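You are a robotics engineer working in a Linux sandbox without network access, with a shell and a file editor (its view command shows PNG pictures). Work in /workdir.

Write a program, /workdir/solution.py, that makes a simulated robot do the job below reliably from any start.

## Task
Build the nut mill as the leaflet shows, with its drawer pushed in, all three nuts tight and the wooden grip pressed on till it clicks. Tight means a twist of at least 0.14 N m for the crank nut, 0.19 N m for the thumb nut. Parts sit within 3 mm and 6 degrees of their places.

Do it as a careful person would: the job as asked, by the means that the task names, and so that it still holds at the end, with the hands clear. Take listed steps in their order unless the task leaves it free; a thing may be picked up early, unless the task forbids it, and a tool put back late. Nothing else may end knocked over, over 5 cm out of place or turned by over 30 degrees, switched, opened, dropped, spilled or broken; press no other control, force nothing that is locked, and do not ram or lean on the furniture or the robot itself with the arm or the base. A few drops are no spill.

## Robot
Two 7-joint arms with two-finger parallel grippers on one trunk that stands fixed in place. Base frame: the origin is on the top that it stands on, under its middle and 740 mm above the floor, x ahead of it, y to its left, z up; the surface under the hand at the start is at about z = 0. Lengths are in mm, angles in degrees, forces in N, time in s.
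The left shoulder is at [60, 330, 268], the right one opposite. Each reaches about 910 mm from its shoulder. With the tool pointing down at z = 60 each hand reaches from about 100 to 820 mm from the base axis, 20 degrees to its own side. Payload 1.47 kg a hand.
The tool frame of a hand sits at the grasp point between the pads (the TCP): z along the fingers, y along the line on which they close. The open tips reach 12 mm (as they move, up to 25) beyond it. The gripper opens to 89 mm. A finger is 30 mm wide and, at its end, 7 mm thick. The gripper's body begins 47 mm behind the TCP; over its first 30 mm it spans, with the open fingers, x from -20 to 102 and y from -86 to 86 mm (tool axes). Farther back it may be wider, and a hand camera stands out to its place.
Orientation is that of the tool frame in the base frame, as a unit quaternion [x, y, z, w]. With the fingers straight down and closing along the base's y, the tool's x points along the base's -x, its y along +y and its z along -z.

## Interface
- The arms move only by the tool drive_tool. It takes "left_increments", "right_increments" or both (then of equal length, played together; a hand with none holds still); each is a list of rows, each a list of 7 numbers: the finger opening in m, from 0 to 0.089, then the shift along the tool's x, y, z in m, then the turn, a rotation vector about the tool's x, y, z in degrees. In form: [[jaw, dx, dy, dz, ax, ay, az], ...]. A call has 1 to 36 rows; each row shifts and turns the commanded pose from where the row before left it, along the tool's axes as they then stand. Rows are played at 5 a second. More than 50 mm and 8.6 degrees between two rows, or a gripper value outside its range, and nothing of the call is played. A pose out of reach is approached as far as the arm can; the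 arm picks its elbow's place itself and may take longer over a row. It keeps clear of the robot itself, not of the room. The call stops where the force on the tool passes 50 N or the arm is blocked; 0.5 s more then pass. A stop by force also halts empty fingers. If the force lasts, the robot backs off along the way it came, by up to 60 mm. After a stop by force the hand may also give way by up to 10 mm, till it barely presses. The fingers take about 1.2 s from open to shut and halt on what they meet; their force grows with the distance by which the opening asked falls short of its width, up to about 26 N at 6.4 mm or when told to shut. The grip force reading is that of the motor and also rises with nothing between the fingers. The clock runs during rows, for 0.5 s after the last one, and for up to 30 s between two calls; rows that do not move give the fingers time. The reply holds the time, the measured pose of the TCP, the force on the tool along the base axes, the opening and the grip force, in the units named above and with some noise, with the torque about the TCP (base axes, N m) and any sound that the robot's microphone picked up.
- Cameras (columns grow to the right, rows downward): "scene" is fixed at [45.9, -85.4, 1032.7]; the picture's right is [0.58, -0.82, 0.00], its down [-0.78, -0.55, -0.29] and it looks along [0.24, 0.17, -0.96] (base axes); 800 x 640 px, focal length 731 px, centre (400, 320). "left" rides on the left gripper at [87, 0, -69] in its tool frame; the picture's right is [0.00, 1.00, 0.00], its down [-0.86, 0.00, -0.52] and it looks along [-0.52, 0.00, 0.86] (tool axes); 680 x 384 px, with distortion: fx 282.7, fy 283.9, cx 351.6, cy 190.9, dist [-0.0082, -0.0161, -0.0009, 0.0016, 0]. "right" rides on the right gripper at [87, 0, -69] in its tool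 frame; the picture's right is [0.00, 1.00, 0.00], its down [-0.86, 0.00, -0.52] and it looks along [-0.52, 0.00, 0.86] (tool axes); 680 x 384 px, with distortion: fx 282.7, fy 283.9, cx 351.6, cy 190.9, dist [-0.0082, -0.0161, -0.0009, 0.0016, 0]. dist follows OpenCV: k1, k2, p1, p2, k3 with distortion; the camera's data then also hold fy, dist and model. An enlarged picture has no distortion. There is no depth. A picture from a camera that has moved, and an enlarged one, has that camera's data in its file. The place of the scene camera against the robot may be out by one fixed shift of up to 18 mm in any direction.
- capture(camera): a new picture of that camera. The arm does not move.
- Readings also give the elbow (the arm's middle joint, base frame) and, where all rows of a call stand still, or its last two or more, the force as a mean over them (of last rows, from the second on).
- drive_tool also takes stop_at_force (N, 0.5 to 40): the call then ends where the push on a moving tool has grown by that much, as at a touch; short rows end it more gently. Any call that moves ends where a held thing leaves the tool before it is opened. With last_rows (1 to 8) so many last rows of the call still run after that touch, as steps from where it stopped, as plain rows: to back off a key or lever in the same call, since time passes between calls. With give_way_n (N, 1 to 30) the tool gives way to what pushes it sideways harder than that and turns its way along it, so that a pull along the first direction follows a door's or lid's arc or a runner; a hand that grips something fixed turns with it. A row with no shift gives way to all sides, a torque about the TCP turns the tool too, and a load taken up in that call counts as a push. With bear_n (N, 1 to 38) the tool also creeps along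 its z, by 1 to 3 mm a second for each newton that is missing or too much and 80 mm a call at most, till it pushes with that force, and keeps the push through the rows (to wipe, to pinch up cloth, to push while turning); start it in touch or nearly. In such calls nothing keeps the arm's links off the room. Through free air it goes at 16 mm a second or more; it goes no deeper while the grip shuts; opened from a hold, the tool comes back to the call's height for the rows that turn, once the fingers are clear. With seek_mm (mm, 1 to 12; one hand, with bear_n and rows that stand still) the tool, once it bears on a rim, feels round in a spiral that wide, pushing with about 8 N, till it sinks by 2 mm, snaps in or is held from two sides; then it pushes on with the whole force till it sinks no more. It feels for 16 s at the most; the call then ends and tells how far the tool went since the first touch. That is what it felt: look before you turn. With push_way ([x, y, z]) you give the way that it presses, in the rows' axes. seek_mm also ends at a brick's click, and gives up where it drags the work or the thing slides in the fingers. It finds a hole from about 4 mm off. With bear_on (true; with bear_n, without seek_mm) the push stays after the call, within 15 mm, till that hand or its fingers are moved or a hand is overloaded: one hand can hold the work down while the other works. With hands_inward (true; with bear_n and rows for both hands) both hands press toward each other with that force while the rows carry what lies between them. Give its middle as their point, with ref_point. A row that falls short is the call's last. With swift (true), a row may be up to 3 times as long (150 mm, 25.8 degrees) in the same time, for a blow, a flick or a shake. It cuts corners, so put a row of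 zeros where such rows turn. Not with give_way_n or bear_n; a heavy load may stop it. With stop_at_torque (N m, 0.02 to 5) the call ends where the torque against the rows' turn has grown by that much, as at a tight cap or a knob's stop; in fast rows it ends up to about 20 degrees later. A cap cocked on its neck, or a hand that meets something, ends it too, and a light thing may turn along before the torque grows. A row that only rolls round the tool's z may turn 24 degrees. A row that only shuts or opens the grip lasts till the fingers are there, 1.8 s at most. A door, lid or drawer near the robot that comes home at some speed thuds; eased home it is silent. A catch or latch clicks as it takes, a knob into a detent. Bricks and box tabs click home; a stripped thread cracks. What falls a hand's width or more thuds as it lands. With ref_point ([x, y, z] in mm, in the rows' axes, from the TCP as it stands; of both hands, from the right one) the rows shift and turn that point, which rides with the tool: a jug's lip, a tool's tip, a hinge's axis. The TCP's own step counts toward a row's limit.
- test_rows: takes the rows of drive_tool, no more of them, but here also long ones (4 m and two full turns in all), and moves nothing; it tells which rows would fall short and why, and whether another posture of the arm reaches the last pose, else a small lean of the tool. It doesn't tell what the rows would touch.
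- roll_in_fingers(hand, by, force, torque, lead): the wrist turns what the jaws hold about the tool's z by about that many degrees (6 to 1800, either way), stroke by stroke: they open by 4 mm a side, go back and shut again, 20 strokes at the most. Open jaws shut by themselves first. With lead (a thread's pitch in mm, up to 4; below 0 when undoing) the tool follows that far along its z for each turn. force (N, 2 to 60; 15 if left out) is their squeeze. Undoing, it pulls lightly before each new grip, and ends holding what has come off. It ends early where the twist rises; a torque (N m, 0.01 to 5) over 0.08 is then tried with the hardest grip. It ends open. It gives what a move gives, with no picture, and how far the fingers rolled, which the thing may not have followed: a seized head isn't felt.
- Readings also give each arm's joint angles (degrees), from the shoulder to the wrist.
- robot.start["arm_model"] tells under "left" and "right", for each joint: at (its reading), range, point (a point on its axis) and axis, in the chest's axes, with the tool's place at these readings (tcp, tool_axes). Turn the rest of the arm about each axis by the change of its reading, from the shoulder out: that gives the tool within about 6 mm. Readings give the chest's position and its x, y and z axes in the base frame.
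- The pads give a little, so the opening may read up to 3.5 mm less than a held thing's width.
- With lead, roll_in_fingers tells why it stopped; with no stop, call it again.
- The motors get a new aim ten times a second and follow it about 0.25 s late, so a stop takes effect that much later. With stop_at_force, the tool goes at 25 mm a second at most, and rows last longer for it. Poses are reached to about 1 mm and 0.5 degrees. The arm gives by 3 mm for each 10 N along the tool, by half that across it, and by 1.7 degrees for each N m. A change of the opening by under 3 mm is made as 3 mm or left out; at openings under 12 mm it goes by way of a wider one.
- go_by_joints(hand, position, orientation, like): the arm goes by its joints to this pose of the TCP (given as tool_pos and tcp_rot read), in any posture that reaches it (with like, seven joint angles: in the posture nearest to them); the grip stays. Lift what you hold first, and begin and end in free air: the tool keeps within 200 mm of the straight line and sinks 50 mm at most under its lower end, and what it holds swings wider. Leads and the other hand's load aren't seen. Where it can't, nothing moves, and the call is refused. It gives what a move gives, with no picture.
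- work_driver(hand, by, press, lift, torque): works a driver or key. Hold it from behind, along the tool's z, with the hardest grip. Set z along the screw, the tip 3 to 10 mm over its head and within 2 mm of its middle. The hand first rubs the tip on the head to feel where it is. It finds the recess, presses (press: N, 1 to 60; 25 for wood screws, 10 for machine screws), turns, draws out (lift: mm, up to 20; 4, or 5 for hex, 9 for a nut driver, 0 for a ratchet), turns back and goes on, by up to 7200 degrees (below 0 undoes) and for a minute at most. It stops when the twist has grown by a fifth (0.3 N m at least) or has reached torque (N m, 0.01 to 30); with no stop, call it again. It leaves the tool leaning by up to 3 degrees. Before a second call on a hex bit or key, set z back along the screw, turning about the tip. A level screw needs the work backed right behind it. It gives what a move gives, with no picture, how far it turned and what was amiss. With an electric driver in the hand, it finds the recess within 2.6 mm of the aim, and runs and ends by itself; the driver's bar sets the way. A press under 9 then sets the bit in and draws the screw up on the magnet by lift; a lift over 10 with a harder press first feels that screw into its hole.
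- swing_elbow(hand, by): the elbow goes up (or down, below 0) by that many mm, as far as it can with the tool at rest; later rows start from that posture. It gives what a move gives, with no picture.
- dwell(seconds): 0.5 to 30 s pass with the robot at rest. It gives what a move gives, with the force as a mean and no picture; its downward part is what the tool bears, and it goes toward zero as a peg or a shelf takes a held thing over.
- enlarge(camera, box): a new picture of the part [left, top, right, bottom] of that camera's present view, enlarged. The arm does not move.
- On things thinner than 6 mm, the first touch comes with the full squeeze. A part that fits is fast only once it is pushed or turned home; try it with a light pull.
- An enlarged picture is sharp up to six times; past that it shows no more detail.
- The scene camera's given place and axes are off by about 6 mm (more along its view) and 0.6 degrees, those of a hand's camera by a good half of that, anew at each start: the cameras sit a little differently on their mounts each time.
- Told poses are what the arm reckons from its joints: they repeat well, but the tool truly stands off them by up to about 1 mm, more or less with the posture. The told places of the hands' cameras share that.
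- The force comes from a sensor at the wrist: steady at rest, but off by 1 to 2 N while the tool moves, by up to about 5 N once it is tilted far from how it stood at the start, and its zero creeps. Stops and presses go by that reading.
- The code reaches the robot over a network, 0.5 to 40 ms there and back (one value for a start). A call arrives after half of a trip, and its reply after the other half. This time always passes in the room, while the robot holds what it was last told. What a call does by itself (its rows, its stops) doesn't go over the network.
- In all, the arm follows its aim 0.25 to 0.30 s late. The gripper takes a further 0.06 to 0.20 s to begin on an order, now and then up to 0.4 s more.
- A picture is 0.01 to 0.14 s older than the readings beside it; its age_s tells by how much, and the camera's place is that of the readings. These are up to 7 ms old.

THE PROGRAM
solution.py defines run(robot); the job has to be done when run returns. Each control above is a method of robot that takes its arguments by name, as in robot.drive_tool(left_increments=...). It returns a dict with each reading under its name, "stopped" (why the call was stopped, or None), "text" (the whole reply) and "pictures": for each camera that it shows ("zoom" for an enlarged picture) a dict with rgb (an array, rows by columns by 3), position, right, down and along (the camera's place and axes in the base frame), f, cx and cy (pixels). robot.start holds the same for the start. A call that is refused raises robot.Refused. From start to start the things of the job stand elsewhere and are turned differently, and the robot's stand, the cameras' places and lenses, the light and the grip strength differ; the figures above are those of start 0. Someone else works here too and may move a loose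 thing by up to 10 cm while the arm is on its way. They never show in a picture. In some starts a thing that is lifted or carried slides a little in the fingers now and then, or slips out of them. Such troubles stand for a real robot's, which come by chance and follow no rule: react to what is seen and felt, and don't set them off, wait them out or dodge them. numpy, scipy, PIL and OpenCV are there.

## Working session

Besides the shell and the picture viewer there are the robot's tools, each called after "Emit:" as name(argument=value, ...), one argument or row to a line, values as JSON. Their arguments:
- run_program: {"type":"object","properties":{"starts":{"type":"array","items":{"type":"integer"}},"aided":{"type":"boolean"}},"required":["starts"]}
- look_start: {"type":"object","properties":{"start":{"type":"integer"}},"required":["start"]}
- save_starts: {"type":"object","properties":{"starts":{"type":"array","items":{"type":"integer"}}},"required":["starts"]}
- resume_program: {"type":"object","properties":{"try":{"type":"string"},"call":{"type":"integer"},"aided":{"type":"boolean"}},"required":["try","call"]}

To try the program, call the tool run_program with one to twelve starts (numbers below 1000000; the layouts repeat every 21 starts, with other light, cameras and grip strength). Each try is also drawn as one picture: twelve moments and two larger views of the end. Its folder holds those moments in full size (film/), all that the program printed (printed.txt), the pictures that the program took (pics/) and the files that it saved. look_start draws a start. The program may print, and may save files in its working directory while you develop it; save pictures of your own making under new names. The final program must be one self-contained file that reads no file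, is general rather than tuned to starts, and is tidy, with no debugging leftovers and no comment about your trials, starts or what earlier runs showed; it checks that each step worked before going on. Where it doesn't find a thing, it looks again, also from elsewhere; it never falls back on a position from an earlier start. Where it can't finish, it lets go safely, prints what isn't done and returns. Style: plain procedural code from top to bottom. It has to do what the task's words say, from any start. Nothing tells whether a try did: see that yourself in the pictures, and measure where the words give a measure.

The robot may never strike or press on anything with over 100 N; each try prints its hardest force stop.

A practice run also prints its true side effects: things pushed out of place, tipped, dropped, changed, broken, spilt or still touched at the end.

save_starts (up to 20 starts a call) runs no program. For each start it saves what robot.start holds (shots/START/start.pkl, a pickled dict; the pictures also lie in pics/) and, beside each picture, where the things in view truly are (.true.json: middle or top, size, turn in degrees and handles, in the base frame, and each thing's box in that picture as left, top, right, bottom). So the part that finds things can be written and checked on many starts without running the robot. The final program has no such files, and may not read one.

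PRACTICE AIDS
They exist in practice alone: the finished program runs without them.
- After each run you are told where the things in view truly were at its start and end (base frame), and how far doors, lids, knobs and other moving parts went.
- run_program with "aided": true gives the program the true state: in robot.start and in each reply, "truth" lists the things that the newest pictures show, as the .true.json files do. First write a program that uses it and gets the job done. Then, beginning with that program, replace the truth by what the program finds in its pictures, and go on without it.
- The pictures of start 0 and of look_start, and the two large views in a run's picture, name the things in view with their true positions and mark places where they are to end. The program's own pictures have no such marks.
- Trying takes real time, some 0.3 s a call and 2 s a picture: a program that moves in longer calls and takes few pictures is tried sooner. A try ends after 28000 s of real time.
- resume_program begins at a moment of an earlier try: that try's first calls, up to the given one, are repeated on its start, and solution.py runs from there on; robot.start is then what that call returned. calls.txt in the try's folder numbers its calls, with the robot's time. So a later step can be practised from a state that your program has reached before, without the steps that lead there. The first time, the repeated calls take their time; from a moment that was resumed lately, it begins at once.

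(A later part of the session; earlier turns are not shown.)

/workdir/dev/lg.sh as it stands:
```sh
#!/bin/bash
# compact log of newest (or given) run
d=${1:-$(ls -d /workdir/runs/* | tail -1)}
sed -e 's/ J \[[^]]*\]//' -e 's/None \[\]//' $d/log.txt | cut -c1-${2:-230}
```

View /workdir/start0/pics/000_scene.png

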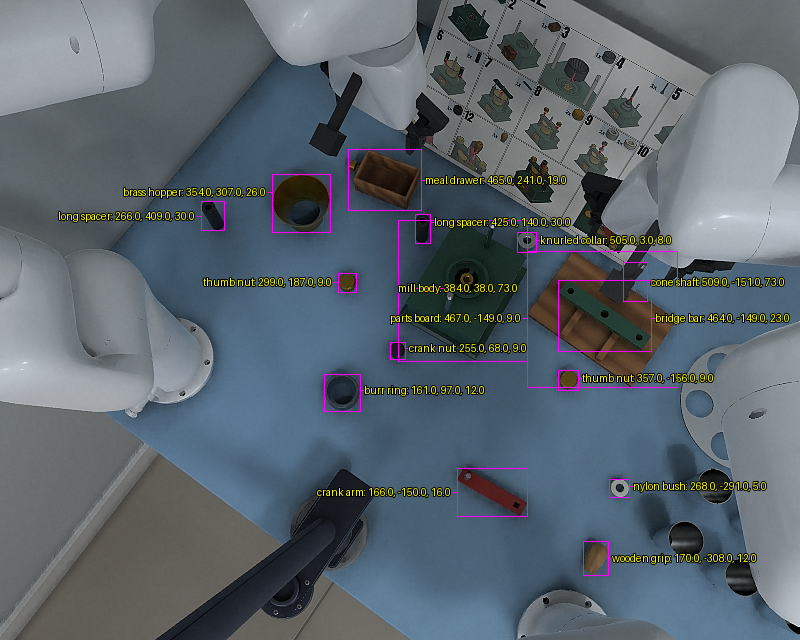

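Emit:
run_program(
  starts=[1,8,10],
  aided=true,
)

```text
start 1: the program ran to its end; ended at 1263 s after 1135 calls; force stops 0; side effects: none; picture: runs/029_start1/film.png
truly, at the start (base frame, mm): mill body middle [400.0, 69.0, 73.0], turned -90.0 degrees; meal drawer middle [139.0, 16.0, 19.0], turned -121.0 degrees; burr ring middle [383.0, 413.0, 12.0], turned 6.0 degrees; cone shaft middle [416.0, -132.0, 73.0], turned -94.0 degrees; brass hopper middle [459.0, 239.0, 26.0], turned -153.0 degrees; bridge bar middle [371.0, -130.0, 23.0], turned -94.0 degrees; nylon bush middle [279.0, 97.0, 5.0], turned 134.0 degrees; knurled collar middle [296.0, 44.0, 8.0], turned -115.0 degrees; crank arm middle [569.0, -222.0, 19.0], turned 24.0 degrees; long spacer middle [475.0, -86.0, 30.0], turned -174.0 degrees; long spacer middle [478.0, 357.0, 30.0], turned -60.0 degrees; wooden grip middle [187.0, -75.0, 12.0], turned 176.0 degrees; crank nut middle [415.0, -257.0, 9.0], turned 102.0 degrees; thumb nut middle [68.0, -140.0, 9.0], turned 77.0 degrees; thumb nut middle [514.0, 64.0, 9.0], turned -132.0 degrees; parts board middle [374.0, -130.0, 9.0], turned -94.0 degrees
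truly, at the end (base frame, mm): mill body middle [400.0, 69.0, 73.0], turned -90.0 degrees; meal drawer middle [380.0, 70.0, 29.0], turned -90.0 degrees; burr ring middle [400.0, 69.0, 76.0], turned -52.0 degrees; cone shaft middle [400.0, 69.0, 119.0], turned -92.0 degrees; brass hopper middle [400.0, 69.0, 96.0], turned 177.0 degrees; bridge bar middle [400.0, 69.0, 129.0], turned -90.0 degrees; nylon bush middle [401.0, 69.0, 139.0], turned 44.0 degrees; knurled collar middle [400.0, 70.0, 151.0], turned -174.0 degrees; crank arm middle [569.0, -222.0, 19.0], turned 24.0 degrees; long spacer middle [400.0, 10.0, 94.0], turned 140.0 degrees; long spacer middle [400.0, 126.0, 94.0], turned 27.0 degrees; wooden grip middle [187.0, -75.0, 12.0], turned 176.0 degrees; crank nut middle [415.0, -257.0, 9.0], turned 102.0 degrees; thumb nut middle [399.0, 127.0, 143.0], turned 115.0 degrees; thumb nut middle [400.0, 11.0, 143.0], turned -79.0 degrees; kulfi mould middle [321.0, -374.0, 43.0], turned 90.0 degrees
At 395 s: the spacer 2 does not go down onto its seat.
At 523 s: the left hand did not get through (None).
At 1072 s: no hand can take the crank.
At 1106 s: the left hand did not get through (stopped in row 5 (left hand): the arm was blocked (forearm on something outside); the commanded pose is now the measured one).
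At 1149 s: no hand can take the crank.
At 1194 s: no hand can take the crank.
At 1228 s: the left hand did not get through (stopped in row 8 (left hand): the arm was blocked (forearm on something outside); the commanded pose is now the measured one).
At 1260 s: the left hand did not get through (stopped in row 10 (left hand): the arm was blocked; the commanded pose is now the measured one).
Not done: fitting the crank, fitting the crank nut, fitting the grip, pressing the grip on, turning the crank to its place

start 8: the program ran to its end; ended at 674 s after 752 calls; force stops 0; side effects: none; picture: runs/029_start8/film.png
truly, at the start (base frame, mm): mill body middle [346.0, 57.0, 73.0], turned -20.0 degrees; meal drawer middle [169.0, 98.0, 19.0], turned 7.0 degrees; burr ring middle [311.0, 396.0, 12.0], turned -158.0 degrees; cone shaft middle [463.0, -168.0, 73.0], turned -93.0 degrees; brass hopper middle [571.0, 375.0, 26.0], turned -37.0 degrees; bridge bar middle [418.0, -165.0, 23.0], turned -93.0 degrees; nylon bush middle [419.0, 218.0, 5.0], turned -148.0 degrees; knurled collar middle [206.0, -101.0, 8.0], turned -82.0 degrees; crank arm middle [477.0, 126.0, 16.0], turned -83.0 degrees; long spacer middle [318.0, 248.0, 30.0], turned 156.0 degrees; long spacer middle [431.0, 175.0, 30.0], turned -105.0 degrees; wooden grip middle [490.0, 7.0, 12.0], turned 127.0 degrees; crank nut middle [210.0, -21.0, 9.0], turned 159.0 degrees; thumb nut middle [319.0, -244.0, 9.0], turned -36.0 degrees; thumb nut middle [247.0, -202.0, 9.0], turned -21.0 degrees; parts board middle [421.0, -166.0, 9.0], turned -93.0 degrees
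truly, at the end (base frame, mm): mill body middle [346.0, 57.0, 73.0], turned -20.0 degrees; meal drawer middle [466.0, 356.0, 19.0], turned 66.0 degrees; burr ring middle [311.0, 396.0, 12.0], turned -158.0 degrees; cone shaft middle [463.0, -168.0, 73.0], turned -93.0 degrees; brass hopper middle [571.0, 375.0, 26.0], turned -37.0 degrees; bridge bar middle [418.0, -165.0, 23.0], turned -93.0 degrees; nylon bush middle [419.0, 218.0, 5.0], turned -148.0 degrees; knurled collar middle [206.0, -101.0, 8.0], turned -82.0 degrees; crank arm middle [477.0, 126.0, 16.0], turned -83.0 degrees; long spacer middle [318.0, 248.0, 30.0], turned 156.0 degrees; long spacer middle [431.0, 175.0, 30.0], turned -105.0 degrees; wooden grip middle [490.0, 7.0, 12.0], turned 127.0 degrees; crank nut middle [210.0, -21.0, 9.0], turned 159.0 degrees; thumb nut middle [319.0, -244.0, 9.0], turned -36.0 degrees; thumb nut middle [247.0, -202.0, 9.0], turned -21.0 degrees; kulfi mould middle [321.0, -374.0, 43.0], turned 90.0 degrees
At 110 s: the body is not where it was.
At 156 s: the left hand did not get through (stopped in row 5 (left hand): the arm was blocked (forearm on something outside); the commanded pose is now the measured one).
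At 158 s: the left hand did not get through (stopped in row 3 (left hand): the arm was blocked; the commanded pose is now the measured one).
At 221 s: there is no place to set the drawer down.
At 304 s: the drawer is not where it was.
At 378 s: the drawer is not where it was.
At 448 s: the drawer is not where it was.
At 520 s: the drawer is not where it was.
At 590 s: the drawer is not where it was.
At 664 s: the drawer is not where it was.
Not done: pushing the drawer home, fitting the ring, fitting the shaft, fitting the hopper, fitting the spacer 1, fitting the spacer 2, fitting the bar, fitting the thumb nut 1, fitting the thumb nut 2, fitting the bush, fitting the collar, fitting the crank, fitting the crank nut, fitting the grip, pressing the grip on, turning the crank to its place

start 10: the program ran to its end; ended at 981 s after 1105 calls; force stops 0; side effects: none; picture: runs/029_start10/film.png
truly, at the start (base frame, mm): mill body middle [451.0, 245.0, 73.0], turned -82.0 degrees; meal drawer middle [136.0, 474.0, 19.0], turned 9.0 degrees; burr ring middle [453.0, 432.0, 12.0], turned 79.0 degrees; cone shaft middle [428.0, 26.0, 73.0], turned -102.0 degrees; brass hopper middle [326.0, 568.0, 26.0], turned 12.0 degrees; bridge bar middle [384.0, 36.0, 23.0], turned -102.0 degrees; nylon bush middle [166.0, 93.0, 5.0], turned 10.0 degrees; knurled collar middle [261.0, 258.0, 8.0], turned 97.0 degrees; crank arm middle [216.0, 25.0, 16.0], turned 142.0 degrees; long spacer middle [345.0, 222.0, 30.0], turned 20.0 degrees; long spacer middle [314.0, 343.0, 30.0], turned -157.0 degrees; wooden grip middle [224.0, 115.0, 12.0], turned 100.0 degrees; crank nut middle [270.0, 165.0, 9.0], turned 154.0 degrees; thumb nut middle [145.0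, 174.0, 9.0], turned 145.0 degrees; thumb nut middle [238.0, 358.0, 9.0], turned 164.0 degrees; parts board middle [387.0, 35.0, 9.0], turned -102.0 degrees
truly, at the end (base frame, mm): mill body middle [451.0, 245.0, 73.0], turned -82.0 degrees; meal drawer middle [471.0, 556.0, 19.0], turned 120.0 degrees; burr ring middle [453.0, 432.0, 12.0], turned 79.0 degrees; cone shaft middle [428.0, 26.0, 73.0], turned -102.0 degrees; brass hopper middle [326.0, 568.0, 26.0], turned 12.0 degrees; bridge bar middle [384.0, 36.0, 23.0], turned -102.0 degrees; nylon bush middle [166.0, 93.0, 5.0], turned 10.0 degrees; knurled collar middle [248.0, 284.0, 8.0], turned 123.0 degrees; crank arm middle [216.0, 25.0, 16.0], turned 142.0 degrees; long spacer middle [361.0, 391.0, 30.0], turned 20.0 degrees; long spacer middle [314.0, 343.0, 30.0], turned -157.0 degrees; wooden grip middle [224.0, 115.0, 12.0], turned 100.0 degrees; crank nut middle [276.0, 70.0, 9.0], turned 154.0 degrees; thumb nut middle [145.0, 174.0, 9.0], turned 145.0 degrees; thumb nut middle [238.0, 358.0, 9.0], turned 164.0 degrees; kulfi mould middle [321.0, -330.0, 43.0], turned 90.0 degrees
At 145 s: the left hand did not get through (stopped in row 5 (left hand): the held thing left the tool; the commanded pose is now the measured one).
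At 157 s: the collar is not in the fingers.
At 360 s: the body is not where it was.
At 454 s: the body is not where it was.
At 553 s: the body is not where it was.
At 652 s: the body is not where it was.
At 751 s: the body is not where it was.
At 851 s: the body is not where it was.
At 953 s: the body is not where it was.
Not done: setting the drawer in, pushing the drawer home, fitting the ring, fitting the shaft, fitting the hopper, fitting the spacer 1, fitting the spacer 2, fitting the bar, fitting the thumb nut 1, fitting the thumb nut 2, fitting the bush, fitting the collar, fitting the crank, fitting the crank nut, fitting the grip, pressing the grip on, turning the crank to its place
```

```bash
cd /workdir; dev/lg.sh runs/029_start1 200 | grep -v "still there" | head -230
```

```text
   #1 swing_elbow: left hand out of reach, approached as far as the arm can: row 1
   #7 swing_elbow: right hand out of reach, approached as far as the arm can: row 1
   #43 swing_elbow: right hand out of reach, approached as far as the arm can: row 1
   found body [399.8  72.    0. ] y89.2 t0.0 0.17
   found board [ 372.8 -129.5    0. ] y-93.5 t0.0 0.46
   leaflet [646.8  58.9  -0. ] y-0.1 t0.0 0.3054398096620476 103.0
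   leaflet [ 646.7 -675.2    0. ] y-0.0 t0.0 0.30937175112571985 51.0
   leaflet [647.   59.1   0. ] y-0.0 t0.0 0.35318674894772883 111.0
   leaflet [ 647. -676.   -0.] y-0.0 t0.0 0.3865390211602373 49.0
   front 1 3.9499218
   lens [   3.8  -39.2 -106.3] [   1.2  -39.3 -102.7] body [399.5  69.2   0. ] y-89.8 t0.0 table [  -50 -1000   750   520]
   found collar [295.7  43.9   0. ] y-0.0 t0.0 0.64
   found spacer 1 [478.3 357.1   0. ] y-0.0 t0.0 0.56
   found crank [ 534.6 -238.6    3.2] y24.3 t5.1 0.55
   found spacer 2 [474.7 -85.4  -0. ] y0.0 t0.0 0.50
   found grip [180.5 -55.3   9.4] y-71.7 t82.0 0.50
   found drawer [137.7  16.3   0. ] y-121.3 t0.0 0.50
   found thumb nut 1 [  67.8 -139.    -0. ] y0.0 t0.0 0.49
   found bush [278.8  97.7   0. ] y-0.0 t0.0 0.45
   found ring [382.5 413.2  -0. ] y-0.0 t0.0 0.45
   found crank nut [ 414.6 -257.1   -0. ] y-0.0 t0.0 0.45
   found hopper [458.8 238.8  -0. ] y0.0 t0.0 0.42
   found thumb nut 2 [513.8  63.9  -0. ] y-0.0 t0.0 0.37
STEP setting the drawer in 104
   plan [] to [399.5  69.2   0. ] y-89.8 t0.0 blockers ['bush', 'collar']
   measure bush [278.8  97.5   0. ] y-0.0 t0.0 moved [ 0.  -0.1  0. ] 0.0 score ['0.69']
#117 gripped bush t112 [278.3  97.1  26.8] h-30 F [-0.1, 0.6, 0.6] op 24.1 cpu33
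   held bush [ 0.3 -0.1  0.2] [-0.  0.  0.] 0.62 [-1.  -0.2  1.5] [-0.1 -0.5 -0. ] 0.61
   held bush [0.  0.  0.1] [ 0.  0. -0.] 0.67 [-8.  -0.1  7.2] [-0.1 -5.2 -0. ] 0.51
#124 set down bush short -0.4 t118 [280.3 174.7  26.6] h-30 F [-0.1, 0.6, 0.4] op 24.1 cpu34
   plan [] to [399.5  69.2   0. ] y-89.8 t0.0 blockers ['collar']
   measure collar [295.9  43.8   0. ] y-0.0 t0.0 moved [ 0.2 -0.1  0. ] 0.0 score ['0.83']
#137 gripped collar t134 [296.4  43.8  27.9] h15 F [-0.1, 0.3, 0.1] op 28.1 cpu34
   held collar [-0.  -0.1  0.1] [0.  0.1 0. ] 0.95 [-0.1 -0.1  0.2] [ 0.1  0.2 -0. ] 0.95
   held collar [-0.   0.   0.1] [0.  0.1 0. ] 0.72 [-0.   0.1  0.1] [ 0.   0.4 -0. ] 0.74
#144 set down collar short 0.0 t143 [255.3 -40.   27.9] h-75 F [-0.2, 0.1, 0.8] op 28.1 cpu35
   plan [] to [399.5  69.2   0. ] y-89.8 t0.0 blockers []
   measure drawer [137.8  16.3   0. ] y-121.3 t0.0 moved [ 0.2  0.  -0. ] -0.0 score ['0.47', '0.13']
#157 gripped drawer t158 [123.6  25.4  36.5] h-31 F [0.1, 0.7, 0.8] op 55.1 cpu35
   held drawer [0.3 0.1 0.1] [ 0.  -0.1  0.1] 0.44 [0.2 0.  0.2] [ 0.  -0.2  0.2] 0.45
   measure body [399.   69.3   0. ] y-89.9 t0.0 moved [-0.4  0.1  0. ] -0.1 score ['0.44']
   held drawer [ 0.  -0.   0.1] [-0.  -0.1  0.1] 0.45 [-0.   0.2 -0.1] [-0.4 -0.2  0.1] 0.46
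#170 drawer short -0.5 t174 [316.1  69.6  48.8] h0 F [0.0, 0.6, -0.2] op 55.1 cpu36
CHECKPOINT step1 call 172
STEP pushing the drawer home 172
#176 pushed [ -0.4 -87.4  45.7] y90.0 t179.7 t185 [311.6  69.5  45.7] h0 F [-0.6, 0.3, 0.5] op 0.0 cpu36
   measure body [399.2  69.    0. ] y-89.9 t0.0 moved [ 0.2 -0.3  0. ] 0.0 score ['0.70']
   measure drawer [380.   70.2  10. ] y-89.9 t0.0 moved [ 0.4  1.3 -0. ] 0.0 score ['0.53']
   drawer at [ -1.3 -19.1  10. ] y0.0 t0.0
CHECKPOINT step2 call 181
STEP fitting the ring 181
   measure ring [382.3 413.   -0. ] y-0.0 t0.0 moved [-0.2 -0.2 -0. ] 0.0 score ['0.58']
#192 gripped ring t205 [382.9 413.2  33.7] h0 F [0.0, 0.7, 0.5] op 47.7 cpu37
   held ring [-0.2 -0.1  0. ] [-0.   0.1  0. ] 0.62 [-1.3 -0.1  0.8] [-0.  -0.5 -0. ] 0.73
   held ring [0. 0. 0.] [-0.  0. -0.] 0.71 [0.1 0.1 0. ] [-0.2  0.1 -0. ] 0.71
   measure body [399.3  69.2   0. ] y-89.8 t0.0 moved [0.1 0.2 0. ] 0.1 score ['0.58']
#204 down ring short 1.0 t218 [399.7  68.7  99.4] h-60 F [-0.1, 0.8, 0.6] op 47.7 cpu38
   seated ring [ 0.1  0.1 -0.3] tilt 0.0 0.69
CHECKPOINT step3 call 207
STEP fitting the shaft 207
   measure shaft [ 415.3 -132.    11. ] y-91.1 t0.0 moved [0.2 0.  0. ] 2.5 score ['0.53']
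#219 gripped shaft t236 [ 415.4 -131.7  107.8] h-46 F [-0.1, 0.4, 0.3] op 9.6 cpu39
   held shaft [0.1 0.2 0.1] [-0.2 -0.1 -0. ] 0.54 [-0.2  0.5 -0.1] [-0.4 -0.3  0. ] 0.58
   held shaft [-0.   0.2 -0. ] [-0.  0. -0.] 0.44 [-0.1  0.3 -0.1] [-0.1 -0.1  0. ] 0.44
   measure body [399.7  69.1   0. ] y-90.0 t0.0 moved [ 0.4 -0.   0. ] -0.2 score ['0.54']
#228 down shaft short -0.2 t247 [399.6  69.2 153.7] h-45 F [-0.8, 1.0, 4.6] op 9.6 cpu40
   seated shaft [ 0.1  0.1 -0. ] tilt 0.0 0.33
CHECKPOINT step4 call 231
STEP fitting the hopper 231
   measure hopper [458.8 239.1   0. ] y0.0 t0.0 moved [-0.   0.2  0. ] 0.0 score ['0.78']
#241 gripped hopper t263 [460.4 238.6  57.5] h-15 F [-0.3, 0.6, 1.0] op 84.7 cpu41
   held hopper [ 0.2 -0.1  0.4] [-0.  -0.1 -0. ] 0.61 [-0.3  0.   0.3] [-0.2 -0.8 -0.1] 0.69
   held hopper [0.  0.1 0.1] [ 0. -0.  0.] 0.68 [ 1.9 -0.  -1.5] [0.1 1.  0.1] 0.60
   aim ring [399.9  69.   63.9] y-60.0 t0.0 moved [ 0.2 -0.1 -0. ] 0.0 0.60
#253 down hopper short -0.0 t279 [401.4  67.6 127.7] h-45 F [0.3, 0.0, 2.9] op 84.7 cpu42
   seated hopper [0.3 0.  0.6] tilt 0.0 0.57
CHECKPOINT step5 call 256
STEP fitting the spacer 1 256
   measure spacer 1 [477.8 357.2   0. ] y-0.0 t0.0 moved [-0.5  0.1 -0. ] 0.0 score ['0.70']
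#267 gripped spacer 1 t296 [478.  357.6  71.2] h0 F [0.1, 0.6, 0.6] op 20.0 cpu42
   held spacer 1 [-0.1  0.3 -0. ] [-0. -0. -0.] 0.52 [-1.9  0.6  3. ] [-1.1  0.9  0. ] 0.76
   held spacer 1 [ 0.  -0.1 -0. ] [-0.  0.  0.] 0.58 [ 0.2 -0.1 -0.3] [-0.1 -0.1  0. ] 0.58
   aim post [399.4 126.6   0. ] y-90.0 t0.0 moved [-0.3 -0.5  0. ] 0.0 0.97
#279 down spacer 1 short -1.8 t311 [400.1 128.1 151. ] h90 F [-1.2, -4.3, 2.7] op 20.0 cpu43
   seated spacer 1 [ 0.4 -0.  -0.5] tilt 0.0 0.50
CHECKPOINT step6 call 282
STEP fitting the spacer 2 282
   measure spacer 2 [474.6 -85.8  -0. ] y0.0 t0.0 moved [-0.2 -0.4 -0. ] 0.0 score ['0.58']
#296 gripped spacer 2 t333 [474.3 -86.3  70.8] h-45 F [0.0, 0.4, 0.8] op 20.0 cpu44
   held spacer 2 [-0.1 -0.2 -0. ] [ 0.  0. -0.] 0.42 [-2.2 -0.7  3.1] [ 0.5  0.8 -0. ] 0.59
   #300 swing_elbow: left hand out of reach, approached as far as the arm can: row 1
   held spacer 2 [0.1 0.1 0. ] [ 0.  0. -0.] 0.51 [ 0.2 -0.   0.1] [0.1 0.3 0. ] 0.53
   aim post [399.7  11.5   0. ] y-90.0 t0.0 moved [0.3 0.9 0. ] 0.0 0.74
#309 down spacer 2 short 24.4 t347 [399.5   9.6 177.3] h-90 F [1.6, 3.1, 0.6] op 20.0 cpu45
   held spacer 2 [-0.1 -0.1 -0.1] [-0.   0.1  0. ] 0.50 [-0.6 -0.3  0.6] [0.1 0.3 0. ] 0.49
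#318 down spacer 2 short 26.2 t354 [400.2   8.5 179.1] h-90 F [0.5, 4.2, 0.8] op 20.0 cpu45
   held spacer 2 [-0.3  0.2 -0.1] [-0.   0.1  0. ] 0.39 [-3.1  0.1  1.8] [-0.3 -0.6  0. ] 0.47
#326 down spacer 2 short 28.7 t360 [399.    6.7 183.4] h-90 F [1.5, 2.0, 0.7] op 19.2 cpu45
   held spacer 2 [-0.2 -0.2 -0.1] [-0.   0.1  0. ] 0.32 [-1.7 -0.4 -1.7] [ 0.4 -2.   0. ] 0.52
#335 down spacer 2 short 30.1 t368 [400.1   7.2 183.3] h-90 F [-0.1, 4.2, 0.3] op 19.2 cpu45
   held spacer 2 [-0.1  0.2 -0. ] [0. 0. 0.] 0.36 [-4.9 -0.   5.2] [-0.  -0.2 -0. ] 0.39
#344 down spacer 2 short 31.9 t375 [400.    7.  185.1] h-90 F [0.6, 3.5, 0.4] op 19.2 cpu46
   held spacer 2 [0.1 0.  0. ] [ 0.  -0.1 -0. ] 0.40 [-3.7 -0.4  1.2] [ 0.1 -2.5  0. ] 0.46
#353 down spacer 2 short 30.4 t382 [400.2   7.  183.6] h-90 F [1.1, 1.0, -1.1] op 19.2 cpu46
   held spacer 2 [-0.1  0.1 -0. ] [-0.1  0.  -0. ] 0.41 [-2.7 -0.2  0.2] [-0.2 -2.1  0. ] 0.51
#362 down spacer 2 short 35.0 t389 [400.    7.1 188.7] h-90 F [0.9, 2.0, 0.1] op 18.9 cpu46
   held spacer 2 [0.  0.3 0.1] [-0. -0. -0.] 0.33 [-4.5 -0.2  2.5] [-0.  -2.4  0. ] 0.41
#368 down spacer 2 short 30.0 t394 [399.7   7.9 183.8] h-90 F [1.0, 2.0, 1.3] op 18.9 cpu47
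   held spacer 2 [ 0.  0. -0.] [-0. -0. -0.] 0.39 [-3.4 -0.5  2.8] [-0.  -0.8 -0. ] 0.42
MISHAP the spacer 2 does not go down onto its seat
   held spacer 2 [-0.1  0.2 -0. ] [0. 0. 0.] 0.47 [-4.8 -0.4  5.1] [-0.3 -0.1 -0. ] 0.43
   held spacer 2 [ 0.  -0.1 -0. ] [-0.1 -0.  -0. ] 0.45 [-0.1  0.1 -2.5] [-0.2 -3.2 -0. ] 0.64
#379 set down spacer 2 short -1.9 t410 [255.7  28.2  70.5] h-45 F [0.1, 0.8, 1.8] op 18.9 cpu47
   #400 swing_elbow: right hand out of reach, approached as far as the arm can: row 1
   #408 swing_elbow: right hand out of reach, approached as far as the arm can: row 1
   #416 swing_elbow: right hand out of reach, approached as far as the arm can: row 1
STEP fitting the spacer 2 462
   measure spacer 2 [255.6  28.9  -0. ] y-0.0 t0.0 moved [ 0.3  0.3 -0. ] 0.0 score ['0.63']
#473 gripped spacer 2 t472 [255.7  29.1  70.9] h-60 F [0.2, 0.5, 1.2] op 20.0 cpu56
   held spacer 2 [-0.3 -0.  -0.1] [ 0.  0. -0.] 0.56 [-1.8 -0.1  2.5] [-0.2 -0.  -0. ] 0.69
   held spacer 2 [0.  0.1 0. ] [-0. -0. -0.] 0.48 [ 1.  -0.1  1.1] [0.  2.6 0. ] 0.45
   aim post [399.9  11.2   0. ] y-90.0 t0.0 moved [0.1 0.1 0. ] 0.0 0.71
#485 down spacer 2 short 2.5 t485 [399.7  10.3 154.8] h-90 F [0.1, 1.5, 1.2] op 20.0 cpu57
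   held spacer 2 [ 0.  -0.2 -0. ] [-0.1 -0.  -0. ] 0.47 [-0.1 -0.2 -1. ] [ 0.2 -1.3  0. ] 0.53
#494 down spacer 2 short -0.2 t493 [400.    9.9 151.9] h-90 F [0.0, 1.7, 1.5] op 20.0 cpu57
   seated spacer 2 [ 0.1  0.  -1.4] tilt 0.0 0.57
CHECKPOINT step7 call 497
STEP fitting the bar 497
   measure bar [ 370.3 -129.2   18. ] y-93.6 t0.0 moved [ 0.1  0.1 -0. ] -0.0 score ['0.77']
#503 gripped bar t502 [ 370.3 -129.    44.2] h-94 F [0.1, 0.3, 1.3] op 24.1 cpu57
   held bar [0.2 0.1 0. ] [ 0.  -0.1 -0.1] 0.71 [-0.   0.   0.5] [-0.  -0.7 -0.1] 0.73
   #507 swing_elbow: left hand out of reach, approached as far as the arm can: row 1
   held bar [0. 0. 0.] [ 0.   0.1 -0. ] 0.69 [0.  0.  0.1] [-0.1  0.1  0. ] 0.69
   measure body [400.   69.2   0. ] y-90.4 t0.0 moved [ 0.1 -0.   0. ] -0.3 score ['0.32']
#514 down bar short -0.0 t515 [400.   69.3 150.3] h-90 F [0.4, 1.0, 4.0] op 24.1 cpu59
   seated bar [-0.  -0.1 -0.5] tilt 0.0 0.63
CHECKPOINT step8 call 517
STEP fitting the thumb nut 1 517
   #519 drive_tool: left hand out of reach, approached as far as the arm can: row 15 (row 15: the arm would meet the other arm; short by 11.0 mm and 2.0 degrees)
MISHAP the left hand did not get through (None)
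   #546 swing_elbow: right hand out of reach, approached as far as the arm can: row 1
   #554 swing_elbow: right hand out of reach, approached as far as the arm can: row 1
   #569 swing_elbow: right hand out of reach, approached as far as the arm can: row 1
STEP fitting the thumb nut 1 601
   test_rows: left hand would fall short: row 14, 15, 16, 17, 18 (row 14: the arm would meet the other arm; short by 24.0 mm and 3.0 degrees; another posture of the arm reaches the last pose)
   test_rows: left hand would fall short: row 15, 16, 17, 18, 19, 20 (row 15: the arm would meet the other arm; short by 9.0 mm and 2.0 degrees; another posture of the arm reaches the last pose)
   test_rows: left hand would fall short: row 14, 15, 16, 17 (row 14: the arm would meet the other arm; short by 29.0 mm and 4.0 degrees; another posture of the arm reaches the last pose)
   test_rows: left hand would fall short: row 14, 15, 16, 17, 18 (row 14: the arm would meet the other arm; short by 15.0 mm and 3.0 degrees; another posture of the arm reaches the last pose)
   test_rows: left hand would fall short: row 14, 15, 16, 17, 18, 19 (row 14: the arm would meet the other arm; short by 14.0 mm and 3.0 degrees; another posture of the arm reaches the last pose)
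   test_rows: left hand would fall short: row 13, 14, 15, 16, 17 (row 13: the arm would meet the other arm; short by 6.0 mm and 1.0 degrees; another posture of the arm reaches the last pose)
   test_rows: left hand would fall short: row 15, 16, 17, 18, 19 (row 15: the arm would meet the other arm; short by 66.0 mm and 0.0 degrees; another posture of the arm reaches the last pose)
   test_rows: left hand would fall short: row 12, 13, 14, 15, 16 (row 12: the arm would meet the other arm; short by 24.0 mm and 5.0 degrees; another posture of the arm reaches the last pose)
   test_rows: left hand would fall short: row 13, 14, 15, 16, 17 (row 13: the arm would meet the other arm; short by 5.0 mm and 1.0 degrees; another posture of the arm reaches the last pose)
   test_rows: left hand would fall short: row 13, 14, 15, 16, 17, 18 (row 13: the arm would meet the other arm; short by 4.0 mm and 1.0 degrees; another posture of the arm reaches the last pose)
   test_rows: left hand would fall short: row 15, 16, 17, 18, 19 (row 15: the arm would meet the other arm; short by 39.0 mm and 6.0 degrees; another posture of the arm reaches the last pose)
   test_rows: left hand would fall short: row 16, 17, 18, 19, 20, 21 (row 16: the arm would meet the other arm; short by 15.0 mm and 4.0 degrees; another posture of the arm reaches the last pose)
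   test_rows: left hand would fall short: row 14, 15, 16, 17, 18 (row 14: the arm would meet the other arm; short by 6.0 mm and 2.0 degrees; another posture of the arm reaches the last pose)
   test_rows: left hand would fall short: row 15, 16, 17, 18, 19 (row 15: the arm would meet the other arm; short by 24.0 mm and 6.0 degrees; another posture of the arm reaches the last pose)
   test_rows: left hand would fall short: row 15, 16, 17, 18, 19, 20 (row 15: the arm would meet the other arm; short by 20.0 mm and 5.0 degrees; another posture of the arm reaches the last pose)
   test_rows: left hand would fall short: row 12, 13, 14, 15, 16 (row 12: the arm would meet the other arm; short by 35.0 mm and 5.0 degrees; another posture of the arm reaches the last pose)
   test_rows: left hand would fall short: row 13, 14, 15, 16, 17 (row 13: the arm would meet the other arm; short by 31.0 mm and 0.0 degrees; another posture of the arm reaches the last pose)
   test_rows: left hand would fall short: row 11, 12, 13, 14, 15 (row 11: the arm would meet the other arm; short by 23.0 mm and 4.0 degrees; another posture of the arm reaches the last pose)
   test_rows: left hand would fall short: row 11, 12, 13, 14, 15 (row 11: the arm would meet the other arm; short by 30.0 mm and 6.0 degrees; another posture of the arm reaches the last pose)
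   test_rows: left hand would fall short: row 13, 14, 15, 16, 17 (row 13: the arm would meet the other arm; short by 39.0 mm and 0.0 degrees; another posture of the arm reaches the last pose)
   test_rows: left hand would fall short: row 15, 16, 17, 18, 19, 20 (row 15: the arm would meet the other arm; short by 7.0 mm and 2.0 degrees; another posture of the arm reaches the last pose)
   test_rows: left hand would fall short: row 17, 18, 19, 20, 21, 22 (row 17: the arm would meet the other arm; short by 19.0 mm and 5.0 degrees; another posture of the arm reaches the last pose)
   test_rows: left hand would fall short: row 15, 16, 17, 18, 19 (row 15: the arm would meet the other arm; short by 21.0 mm and 5.0 degrees; another posture of the arm reaches the last pose)
   test_rows: left hand would fall short: row 16, 17, 18, 19, 20 (row 16: the arm would meet the other arm; short by 36.0 mm and 9.0 degrees; another posture of the arm reaches the last pose)
   test_rows: left hand would fall short: row 16, 17, 18, 19, 20, 21 (row 16: the arm would meet the other arm; short by 25.0 mm and 7.0 degrees; another posture of the arm reaches the last pose)
   test_rows: left hand would fall short: row 16, 17, 18, 19, 20, 21 (row 16: the arm would meet the other arm; short by 17.0 mm and 5.0 degrees; no clear posture reaches the last pose from here; it d
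   test_rows: left hand would fall short: row 18, 19, 20, 21, 22, 23 (row 18: the arm would meet the other arm; short by 22.0 mm and 6.0 degrees; no clear posture reaches the last pose from here; it d
   test_rows: left hand would fall short: row 16, 17, 18, 19, 20 (row 16: the arm would meet the other arm; short by 35.0 mm and 10.0 degrees; no clear posture reaches the last pose from here; it does
   test_rows: left hand would fall short: row 17, 18, 19, 20, 21 (row 17: the arm would meet the other arm; short by 47.0 mm and 13.0 degrees; no clear posture reaches the last pose from here; it does
   test_rows: left hand would fall short: row 17, 18, 19, 20, 21, 22 (row 17: the arm would meet the other arm; short by 28.0 mm and 8.0 degrees; no clear posture reaches the last pose from here; it d
   test_rows: left hand would fall short: row 21, 22 (row 21: the arm would meet the other arm; short by 26.0 mm and 2.0 degrees; no clear posture reaches the last pose from here; it does with the too
   test_rows: left hand would fall short: row 22, 23 (row 22: the arm would meet the other arm; short by 21.0 mm and 2.0 degrees; no clear posture reaches the last pose from here; it does with the too
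   test_rows: left hand would fall short: row 22, 23 (row 22: the arm would meet the other arm; short by 22.0 mm and 2.0 degrees; no clear posture reaches the last pose from here; it does with the too
   test_rows: left hand would fall short: row 22, 23 (row 22: the arm would meet the other arm; short by 23.0 mm and 2.0 degrees; no clear posture reaches the last pose from here; it does with the too
   test_rows: left hand would fall short: row 23, 24 (row 23: the arm would meet the other arm; short by 27.0 mm and 3.0 degrees; no clear posture reaches the last pose from here; it does with the too
   measure thumb nut 1 [  67.7 -139.8   -0. ] y-0.0 t0.0 moved [ 0.2 -0.2 -0. ] 0.0 score ['0.60']
#651 gripped thumb nut 1 t606 [  68.  -139.2   32.2] h-120 F [0.3, 0.3, 1.6] op 25.2 cpu76
   held thumb nut 1 [ 0.1 -0.1  0.1] [-0. -0. -0.] 0.51 [-3.6 -0.1  2.7] [-0.1 -2.8 -0. ] 0.51
   held thumb nut 1 [-0.  0.  0.] [0. 0. 0.] 0.55 [-4.8 -0.   3.2] [ 0.1 -3.7  0. ] 0.56
#658 set down thumb nut 1 short -0.0 t613 [ 189.7 -155.    32. ] h-90 F [0.3, 0.9, 1.6] op 25.2 cpu77
   measure thumb nut 1 [ 189.7 -156.    -0. ] y30.0 t0.0 moved [-0.3 -1.  -0. ] 0.0 score ['0.59']
#675 gripped thumb nut 1 t631 [ 190.  -155.3   28.7] h-75 F [0.2, 0.9, 1.6] op 25.9 cpu78
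   held thumb nut 1 [ 0.4 -0.1  0.2] [-0. -0.  0.] 0.57 [-7.8 -0.3  6.3] [ 0.3 -6.1  0. ] 0.49
   held thumb nut 1 [ 0.  -0.1  0. ] [0. 0. 0.] 0.55 [-8.3 -0.3  6.2] [ 0.3 -5.5  0. ] 0.46
   aim post [399.3 126.8   0. ] y-90.1 t0.0 moved [-0.7 -0.1  0. ] 0.0 0.63
#687 down thumb nut 1 short -2.4 t644 [399.  127.1 170.6] h-45 F [0.1, 1.1, 1.2] op 25.9 cpu78
   #688 roll_in_fingers: fingers rolled: 720.0
   #688 roll_in_fingers: strokes: 6
#688 rolled t695 [399.3 126.6 168.2] h-45 F [0.0, 0.6, 1.2] op 39.2 cpu78
   seated thumb nut 1 [0.  0.  4.4] tilt 0.0 0.65
   #690 roll_in_fingers: fingers rolled: 720.0
   #690 roll_in_fingers: strokes: 6
#690 rolled t746 [399.3 126.6 164.7] h-46 F [0.3, 0.8, 1.2] op 39.2 cpu78
   seated thumb nut 1 [0.1 0.1 2.1] tilt 0.0 0.62
   #692 roll_in_fingers: fingers rolled: 720.0
   #692 roll_in_fingers: strokes: 6
#692 rolled t798 [399.4 126.4 162. ] h-47 F [0.1, 0.7, 0.6] op 39.6 cpu79
   seated thumb nut 1 [ 0.1  0.1 -0.3] tilt 0.0 0.68
   #694 roll_in_fingers: fingers rolled: 21.0
   #694 roll_in_fingers: strokes: 2
   #694 roll_in_fingers: stopped: the twist at the wrist rose to the torque asked for
#694 rolled t810 [399.5 126.1 161.8] h-79 F [0.5, 0.6, 0.8] op 38.5 cpu79
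   seated thumb nut 1 [ 0.1  0.  -0.3] tilt 0.0 0.68
CHECKPOINT step9 call 697
STEP fitting the thumb nut 2 697
   measure thumb nut 2 [513.1  63.6  -0. ] y-0.0 t0.0 moved [-0.1  0.4 -0. ] 0.0 score ['0.59']
#707 gripped thumb nut 2 t825 [513.4  63.5  28.6] h-150 F [0.2, 0.9, 0.9] op 25.2 cpu79
   held thumb nut 2 [-0.3 -0.  -0.1] [-0.   0.1 -0. ] 0.62 [-7.9 -0.3  5.4] [-0.2 -5.3 -0. ] 0.50
   held thumb nut 2 [-0. -0.  0.] [ 0.   0.1 -0. ] 0.61 [-8.4 -0.4  6.1] [-0.4 -5.3 -0. ] 0.52
   aim post [399.8  11.1   0. ] y-90.1 t0.0 moved [ 0.8  0.3 -0. ] 0.0 0.76
#719 down thumb nut 2 short -2.9 t837 [400.   10.3 169.7] h-75 F [-0.1, 0.2, -0.1] op 25.2 cpu80
   #720 roll_in_fingers: fingers rolled: 720.0
   #720 roll_in_fingers: strokes: 6
#720 rolled t888 [399.5  10.6 167.6] h-75 F [0.2, 0.3, 0.6] op 38.5 cpu80
   seated thumb nut 2 [ 0.  -0.   4.8] tilt 0.0 0.60
   #722 roll_in_fingers: fingers rolled: 720.0
   #722 roll_in_fingers: strokes: 6
#722 rolled t939 [399.6  10.1 163.9] h-75 F [0.0, 0.2, 0.8] op 38.5 cpu80
   seated thumb nut 2 [0.  0.  2.3] tilt 0.0 0.63
   #724 roll_in_fingers: fingers rolled: 720.0
   #724 roll_in_fingers: strokes: 6
#724 rolled t991 [399.5  10.4 161.4] h-75 F [0.1, -0.1, 0.6] op 38.5 cpu80
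   seated thumb nut 2 [ 0.1  0.  -0.6] tilt 0.0 0.74
   #726 roll_in_fingers: fingers rolled: 11.0
   #726 roll_in_fingers: strokes: 2
   #726 roll_in_fingers: stopped: the twist at the wrist rose to the torque asked for
```

```bash
cd /workdir; cat > dev/lg.sh <<'E'
#!/bin/bash
# lg.sh run [from-pattern] [lines] [width]: compact log
d=$(ls -d /workdir/runs/$1* | tail -1)
grep -v "swing_elbow: .* hand out of reach\|still there\|fingers rolled\|strokes:" $d/log.txt | sed -n "/${2:-.}/,\$p" | awk '/test_rows/{n++; if(n>2) next} !/test_rows/{if(n>2) print "   (" n " test_rows)"; n=0} {print}' | sed -e 's/left hand would fall short: row[0-9, ]*//' -e 's/the commanded pose is now the measured one//' -e 's/ cpu[0-9]*//' -e 's/\[ */[/g' -e 's/  */ /g' -e 's/-0\.0*\([] ]\)/0\1/g' -e 's/\b0\.\([] ]\)/0\1/g' | head -${3:-100} | cut -c1-${4:-170}
E
dev/lg.sh 029_start1/ "STEP fitting the crank" 40; ls runs/029_start1/; echo ------; dev/lg.sh 029_start8 . 70
```

```text
calls.txt
film
film.png
log.txt
pics
printed.txt
solution.py
state
views
------
 #1 swing_elbow: head pan, tilt: [10.4, 58.5]
 #7 swing_elbow: head pan, tilt: [10.4, 58.5]
 #13 drive_tool: head pan, tilt: [10.4, 58.5]
 #15 drive_tool: head pan, tilt: [10.4, 58.5]
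 #22 drive_tool: head pan, tilt: [10.4, 58.5]
 #29 drive_tool: head pan, tilt: [10.4, 58.5]
 #36 drive_tool: head pan, tilt: [10.4, 58.5]
 #43 drive_tool: head pan, tilt: [10.4, 58.5]
 #50 drive_tool: head pan, tilt: [10.4, 58.5]
 #56 drive_tool: head pan, tilt: [10.4, 58.5]
 #58 drive_tool: head pan, tilt: [10.4, 58.5]
 #65 drive_tool: head pan, tilt: [10.4, 58.5]
 #72 drive_tool: head pan, tilt: [10.4, 58.5]
 #79 drive_tool: head pan, tilt: [10.4, 58.5]
 found body [347.7 59. 0 ] y160.0 t0.0 0.16
 found board [420.4 -163.1 0 ] y-93.3 t0.0 0.38
 leaflet [650.8 9.3 0 ] y0.3 t0.0 0.12096682973258276 97.0
 leaflet [648.8 -677.3 0 ] y0.2 t0.0 0.3271044319734493 44.0
 #86 drive_tool: head pan, tilt: [10.4, 58.5]
 #89 drive_tool: head pan, tilt: [10.4, 58.5]
 #92 drive_tool: head pan, tilt: [10.4, 58.5]
 #95 drive_tool: head pan, tilt: [10.4, 58.5]
 #98 drive_tool: head pan, tilt: [10.4, 58.5]
 leaflet [651. 14.2 0 ] y0.5 t0.0 0.34323680923893146 106.0
 leaflet [648.4 -677.3 0 ] y0.1 t0.0 0.374498850935403 44.0
 #101 swing_elbow: head pan, tilt: [10.4, 58.5]
 #102 drive_tool: head pan, tilt: [10.4, 58.5]
 front -1 1.3500898
 lens [0.8 -35.7 -111.6] [2.1 -40.4 -105. ] body [346.9 58. 0 ] y-20.1 t0.0 table [-50 -1000 745 520]
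 found collar [207.4 -100. 0 ] y0.0 t0.0 0.51
 found crank [472.1 164.1 -2.4] y-82.5 t0.4 0.50
 found ring [311. 397.7 0 ] y0 t0.0 0.40
 found drawer [169.8 97.3 0 ] y7.4 t0.0 0.39
 found crank nut [210.7 -20.8 0 ] y0 t0.0 0.38
 found bush [418.8 220. 0 ] y0.0 t0.0 0.35
 found spacer 1 [431.7 176.4 0 ] y0.0 t0.0 0.35
 found spacer 2 [317.3 249. 0 ] y0.0 t0.0 0.31
 found thumb nut 1 [249.7 -200.4 0 ] y0.0 t0.0 0.29
 found hopper [570.7 375.8 0 ] y0 t0.0 0.26
 found grip [499.6 26.7 9.4] y-118.1 t82.0 0.25
 found thumb nut 2 [319.3 -243.8 0 ] y0 t0.0 0.24
STEP setting the drawer in 103
 plan [] to [346.9 58. 0 ] y-20.1 t0.0 blockers []
 #105 drive_tool: head pan, tilt: [10.4, 58.5]
 measure drawer [170. 97.7 0 ] y7.5 t0.0 moved [0.2 0.4 0 ] 0.1 score ['0.37', '0.37']
 #107 drive_tool: head pan, tilt: [10.4, 58.5]
 #108 drive_tool: head pan, tilt: [10.4, 58.5]
 #109 drive_tool: head pan, tilt: [10.4, 58.5]
 #110 drive_tool: head pan, tilt: [10.4, 58.5]
 #111 drive_tool: head pan, tilt: [10.4, 58.5]
 #112 drive_tool: head pan, tilt: [10.4, 58.5]
 #113 drive_tool: head pan, tilt: [10.4, 58.5]
 #114 drive_tool: head pan, tilt: [10.4, 58.5]
#114 gripped drawer t106 [172.2 80.7 36.7] h-82 F [-0.3, 0.1, 0.3] op 55.3
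 #115 drive_tool: head pan, tilt: [10.4, 58.5]
 held drawer [0.2 0.2 0.2] [0 0.2 -0.1] 0.26 [2.1 0.8 -2.1] [0.2 2.6 0.3] 0.43
 #118 drive_tool: head pan, tilt: [10.4, 58.5]
 measure body [346.1 58. 0 ] y-20.5 t0.0 moved [-0.8 -0.1 0 ] -0.4 score ['0.06']
MISHAP the body is not where it was
 #120 drive_tool: head pan, tilt: [10.4, 58.5]
 #121 drive_tool: head pan, tilt: [10.4, 58.5]
 held drawer [0 0 -0.1] [0 -0.1 -0.1] 0.41 [-4. -0.8 4.2] [-0.3 -3.9 -0.4] 0.44
 #124 drive_tool: head pan, tilt: [10.4, 58.5]
 held drawer [0.1 -0.1 0.2] [-0.1 0.2 0.1] 0.38 [-1. -0.4 1.4] [-0.2 -0.5 -0.5] 0.40
 #126 drive_tool: head pan, tilt: [10.4, 58.5]
 #127 drive_tool: head pan, tilt: [10.4, 58.5]
#127 set down drawer short 3.4 t130 [436.1 330.4 37. ] h0 F [-0.1, 0.1, -0.1] op 54.7
 #128 drive_tool: head pan, tilt: [10.4, 58.5]
 #130 drive_tool: head pan, tilt: [10.4, 58.5]
 held drawer [0 0 0] [0 0 -0.1] 0.41 [-3.9 -0.5 2.3] [-0.1 -2.5 -0.6] 0.35grep: /workdir/runs/029_start1/views/log.txt: No such file or directory
```

```bash
cd /workdir; dev/lg.sh 029_start10 "STEP" 75
```

```text
STEP setting the drawer in 103
 plan [] to [450.8 245.5 0 ] y-82.5 t0.0 blockers ['spacer 1', 'collar', 'crank nut']
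 measure spacer 1 [344.5 221.7 0 ] y0 t0.0 moved [-0.2 0.1 0 ] 0.0 score ['0.75']
#118 gripped spacer 1 t115 [344.5 221.3 70.9] h15 F [0.1, 0.2, 0.9] op 19.5
 held spacer 1 [-0.2 -0.2 0 ] [0.2 -0.1 0 ] 0.68 [-1.5 -0.3 2.4] [0.6 0.7 0 ] 0.88
 held spacer 1 [0 0 0] [-0.1 0.1 0 ] 0.82 [0.1 0 -0.1] [-0.2 0.2 0 ] 0.83
#125 set down spacer 1 short -2.2 t123 [362. 391.3 71. ] h15 F [0.4, 0.4, 0.7] op 19.5
 plan [] to [450.8 245.5 0 ] y-82.5 t0.0 blockers ['collar', 'crank nut']
 measure collar [260.5 258.3 0 ] y0.0 t0.0 moved [0 0.8 0 ] 0.0 score ['0.74']
#137 gripped collar t140 [261.3 258.8 31.3] h-150 F [0.6, 1.2, 0.9] op 27.2
 held collar [0.4 0.1 0.2] [0 0 0] 0.68 [-2.7 0.1 2.4] [-0.4 -2.7 -0.1] 0.67
 #142 drive_tool: stopped in row 5 (left hand): the held thing left the tool; 
MISHAP the left hand did not get through (stopped in row 5 (left hand): the held thing left the tool; )
MISHAP the collar is not in the fingers
 found collar [247.7 283.9 0 ] y0 t0.0 0.54
STEP setting the drawer in 241
 plan [] to [450.9 245.5 0 ] y-82.4 t0.0 blockers ['crank nut']
 measure crank nut [270.3 164.7 0 ] y0.0 t0.0 moved [0.4 0 0 ] 0.0 score ['0.56']
#253 gripped crank nut t224 [270. 165.4 29. ] h-45 F [0.2, 0.6, 0.4] op 21.8
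 held crank nut [0.2 0.2 0.1] [0 0 0] 0.50 [-8.1 0.1 6.1] [0 -6. 0] 0.46
 held crank nut [0 0 0] [0 0 0] 0.42 [-7.5 -0.1 5.1] [-0.2 -5.9 0 ] 0.38
#261 set down crank nut short 0 t232 [276. 70.1 28.9] h-45 F [0.2, 0.8, 1.9] op 21.8
 plan [] to [450.9 245.5 0 ] y-82.4 t0.0 blockers []
 measure drawer [135.8 473. 0 ] y8.8 t0.0 moved [0.6 0.1 0 ] -0.1 score ['0.37', '0.34']
#273 gripped drawer t249 [138.3 457.4 41. ] h-82 F [0.7, 1.4, 1.6] op 55.0
 held drawer [0.6 0.2 0.5] [0 -0.3 0.1] 0.29 [3.1 -0.1 -13.9] [0 -12.2 -0.1] 0.37
 held drawer [0.1 0 0.1] [0 0 -0.1] 0.31 [3.1 0.1 -14.4] [0 -11.3 0 ] 0.43
#283 set down drawer short 7.1 t265 [172. 566.8 37.7] h150 F [-0.7, 0.1, 0.3] op 54.7
 held drawer [0.6 -0.1 0.4] [0 -0.2 0 ] 0.25 [-0.3 0.1 -4.3] [0.1 -6.5 0.1] 0.41
#290 set down drawer short 13.6 t277 [203.9 610.6 42.9] h-0 F [0.8, 0.4, -0.4] op 54.7
 held drawer [0.3 -0.1 0.2] [0.1 -0.1 -0.3] 0.34 [0 -0.2 -1.8] [0.1 -2.8 -0.2] 0.42
#297 set down drawer short 13.5 t288 [481.6 561.8 42.3] h30 F [-0.2, -0.4, -1.4] op 54.7
 held drawer [0.3 0.1 0.2] [-0.1 -0.1 0.2] 0.40 [1. -0.2 -2.6] [0.1 -2.9 0 ] 0.50
#303 set down drawer short 15.1 t294 [477. 611.2 42.3] h30 F [0.3, 0.0, -1.4] op 54.7
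 held drawer [0.2 0 0.1] [-0.1 -0.1 0.2] 0.40 [-0.7 0 0.9] [0.3 -0.5 0.3] 0.47
#309 set down drawer short 11.0 t301 [526.1 586.7 38.1] h30 F [0.2, -0.2, -1.1] op 54.7
 held drawer [0.5 -0.2 0.4] [0 -0.2 -0.1] 0.40 [1. -0.1 -2.8] [-0.1 -3.8 -0.1] 0.54
#316 set down drawer short 13.3 t313 [184.2 516.9 38.9] h150 F [-0.8, -0.6, -1.0] op 54.7
 held drawer [0 0.1 0 ] [0 0 0] 0.37 [-6. 0.1 8.1] [-0.1 1.2 0.2] 0.56
#325 set down drawer short 0.4 t329 [575.8 580.2 35.2] h0 F [0.9, 0.3, -0.7] op 54.7
 measure drawer [563.8 580. 0 ] y90.4 t0.0 moved [-1.2 0 0 ] 0.4 score ['0.42', '0.39']
#343 gripped drawer t350 [580.5 580.2 36.5] h0 F [0.3, 0.2, 0.9] op 54.7
 held drawer [0 0.2 -0.1] [0 0 -0.1] 0.39 [1.4 0.2 -0.7] [0 0.6 -0.1] 0.44
 measure body [449.5 244.8 0 ] y-79.6 t0.0 moved [-1.5 -0.7 0 ] 2.8 score ['0.04']
MISHAP the body is not where it was
 held drawer [0.2 0 0.1] [0 -0.1 0 ] 0.30 [0.4 0 0.5] [0 -0.2 0.1] 0.35
 held drawer [0 0.1 -0.1] [0 0 0] 0.39 [1.4 0.1 -0.7] [0 0.5 0 ] 0.44
#357 set down drawer short 0.3 t382 [485.3 563.7 36.6] h30 F [0.0, 0.2, 1.6] op 54.7
STEP setting the drawer in 452
 plan [] to [450.7 245.5 0 ] y-82.5 t0.0 blockers []
 measure drawer [471. 555.2 0 ] y119.7 t0.0 moved [-0.7 -0.5 0 ] -0.1 score ['0.42', '0.39']
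#462 gripped drawer t444 [485.8 563.6 36.6] h30 F [0.1, 0.0, 0.8] op 54.7
 held drawer [-0.2 0.1 -0.1] [0 0.2 0 ] 0.38 [0.7 -0.2 -1.1] [0.1 0.3 0.3] 0.45
 measure body [451.3 245.9 0 ] y-82.0 t0.0 moved [0.6 0.4 0 ] 0.5 score ['0.06']
MISHAP the body is not where it was
 held drawer [0.1 0 0.1] [0 0 0] 0.31 [0.4 0 1.3] [-0.1 -0.9 0 ] 0.40
 held drawer [0.1 0 0.1] [0 -0.1 0.1] 0.33 [0.5 0 -0.9] [-0.1 2.8 0.1] 0.47
#476 set down drawer short 1.1 t476 [485.5 563.7 37.1] h30 F [0.4, 0.2, 0.8] op 54.7
STEP setting the drawer in 574
 plan [] to [451. 245.2 0 ] y-82.4 t0.0 blockers []
 measure drawer [469.8 554.3 0 ] y120.4 t0.0 moved [-1. -0.6 0 ] -0.1 score ['0.42', '0.41']
#586 gripped drawer t542 [484.7 562.8 36.4] h30 F [0.0, 0.2, 0.8] op 54.7
 held drawer [-0.2 0.2 -0.1] [0 0.1 -0.1] 0.38 [1.1 0.2 -0.7] [-0.1 0.9 -0.1] 0.42
 measure body [450.9 246.2 0 ] y-82.0 t0.0 moved [-0.1 1. 0 ] 0.4 score ['0.03']
MISHAP the body is not where it was
 held drawer [0 0 0.1] [0 0 0.1] 0.33 [0.2 0 1.3] [-0.2 -1.1 0.2] 0.40
 held drawer [-0.1 0 -0.1] [0 0.1 0 ] 0.39 [1.3 0 -0.7] [-0.1 0.8 0 ] 0.42
#600 set down drawer short 0.4 t574 [485.6 563.6 36.5] h30 F [0.4, 0.4, 1.2] op 54.7
STEP setting the drawer in 699
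 plan [] to [450.9 245.5 0 ] y-82.5 t0.0 blockers []
 measure drawer [470.6 554.9 0 ] y120.2 t0.0 moved [-0.7 -0.7 0 ] 0 score ['0.43', '0.41']
#711 gripped drawer t642 [485.5 562.8 36. ] h30 F [0.4, 0.3, 1.2] op 54.7
 held drawer [-0.1 0.1 -0.1] [0 0 0] 0.29 [1.3 0 -1. ] [0.4 0.9 -0.1] 0.43
 measure body [450.8 246.2 0 ] y-82.2 t0.0 moved [-0.1 0.7 0 ] 0.3 score ['0.05']
MISHAP the body is not where it was
```

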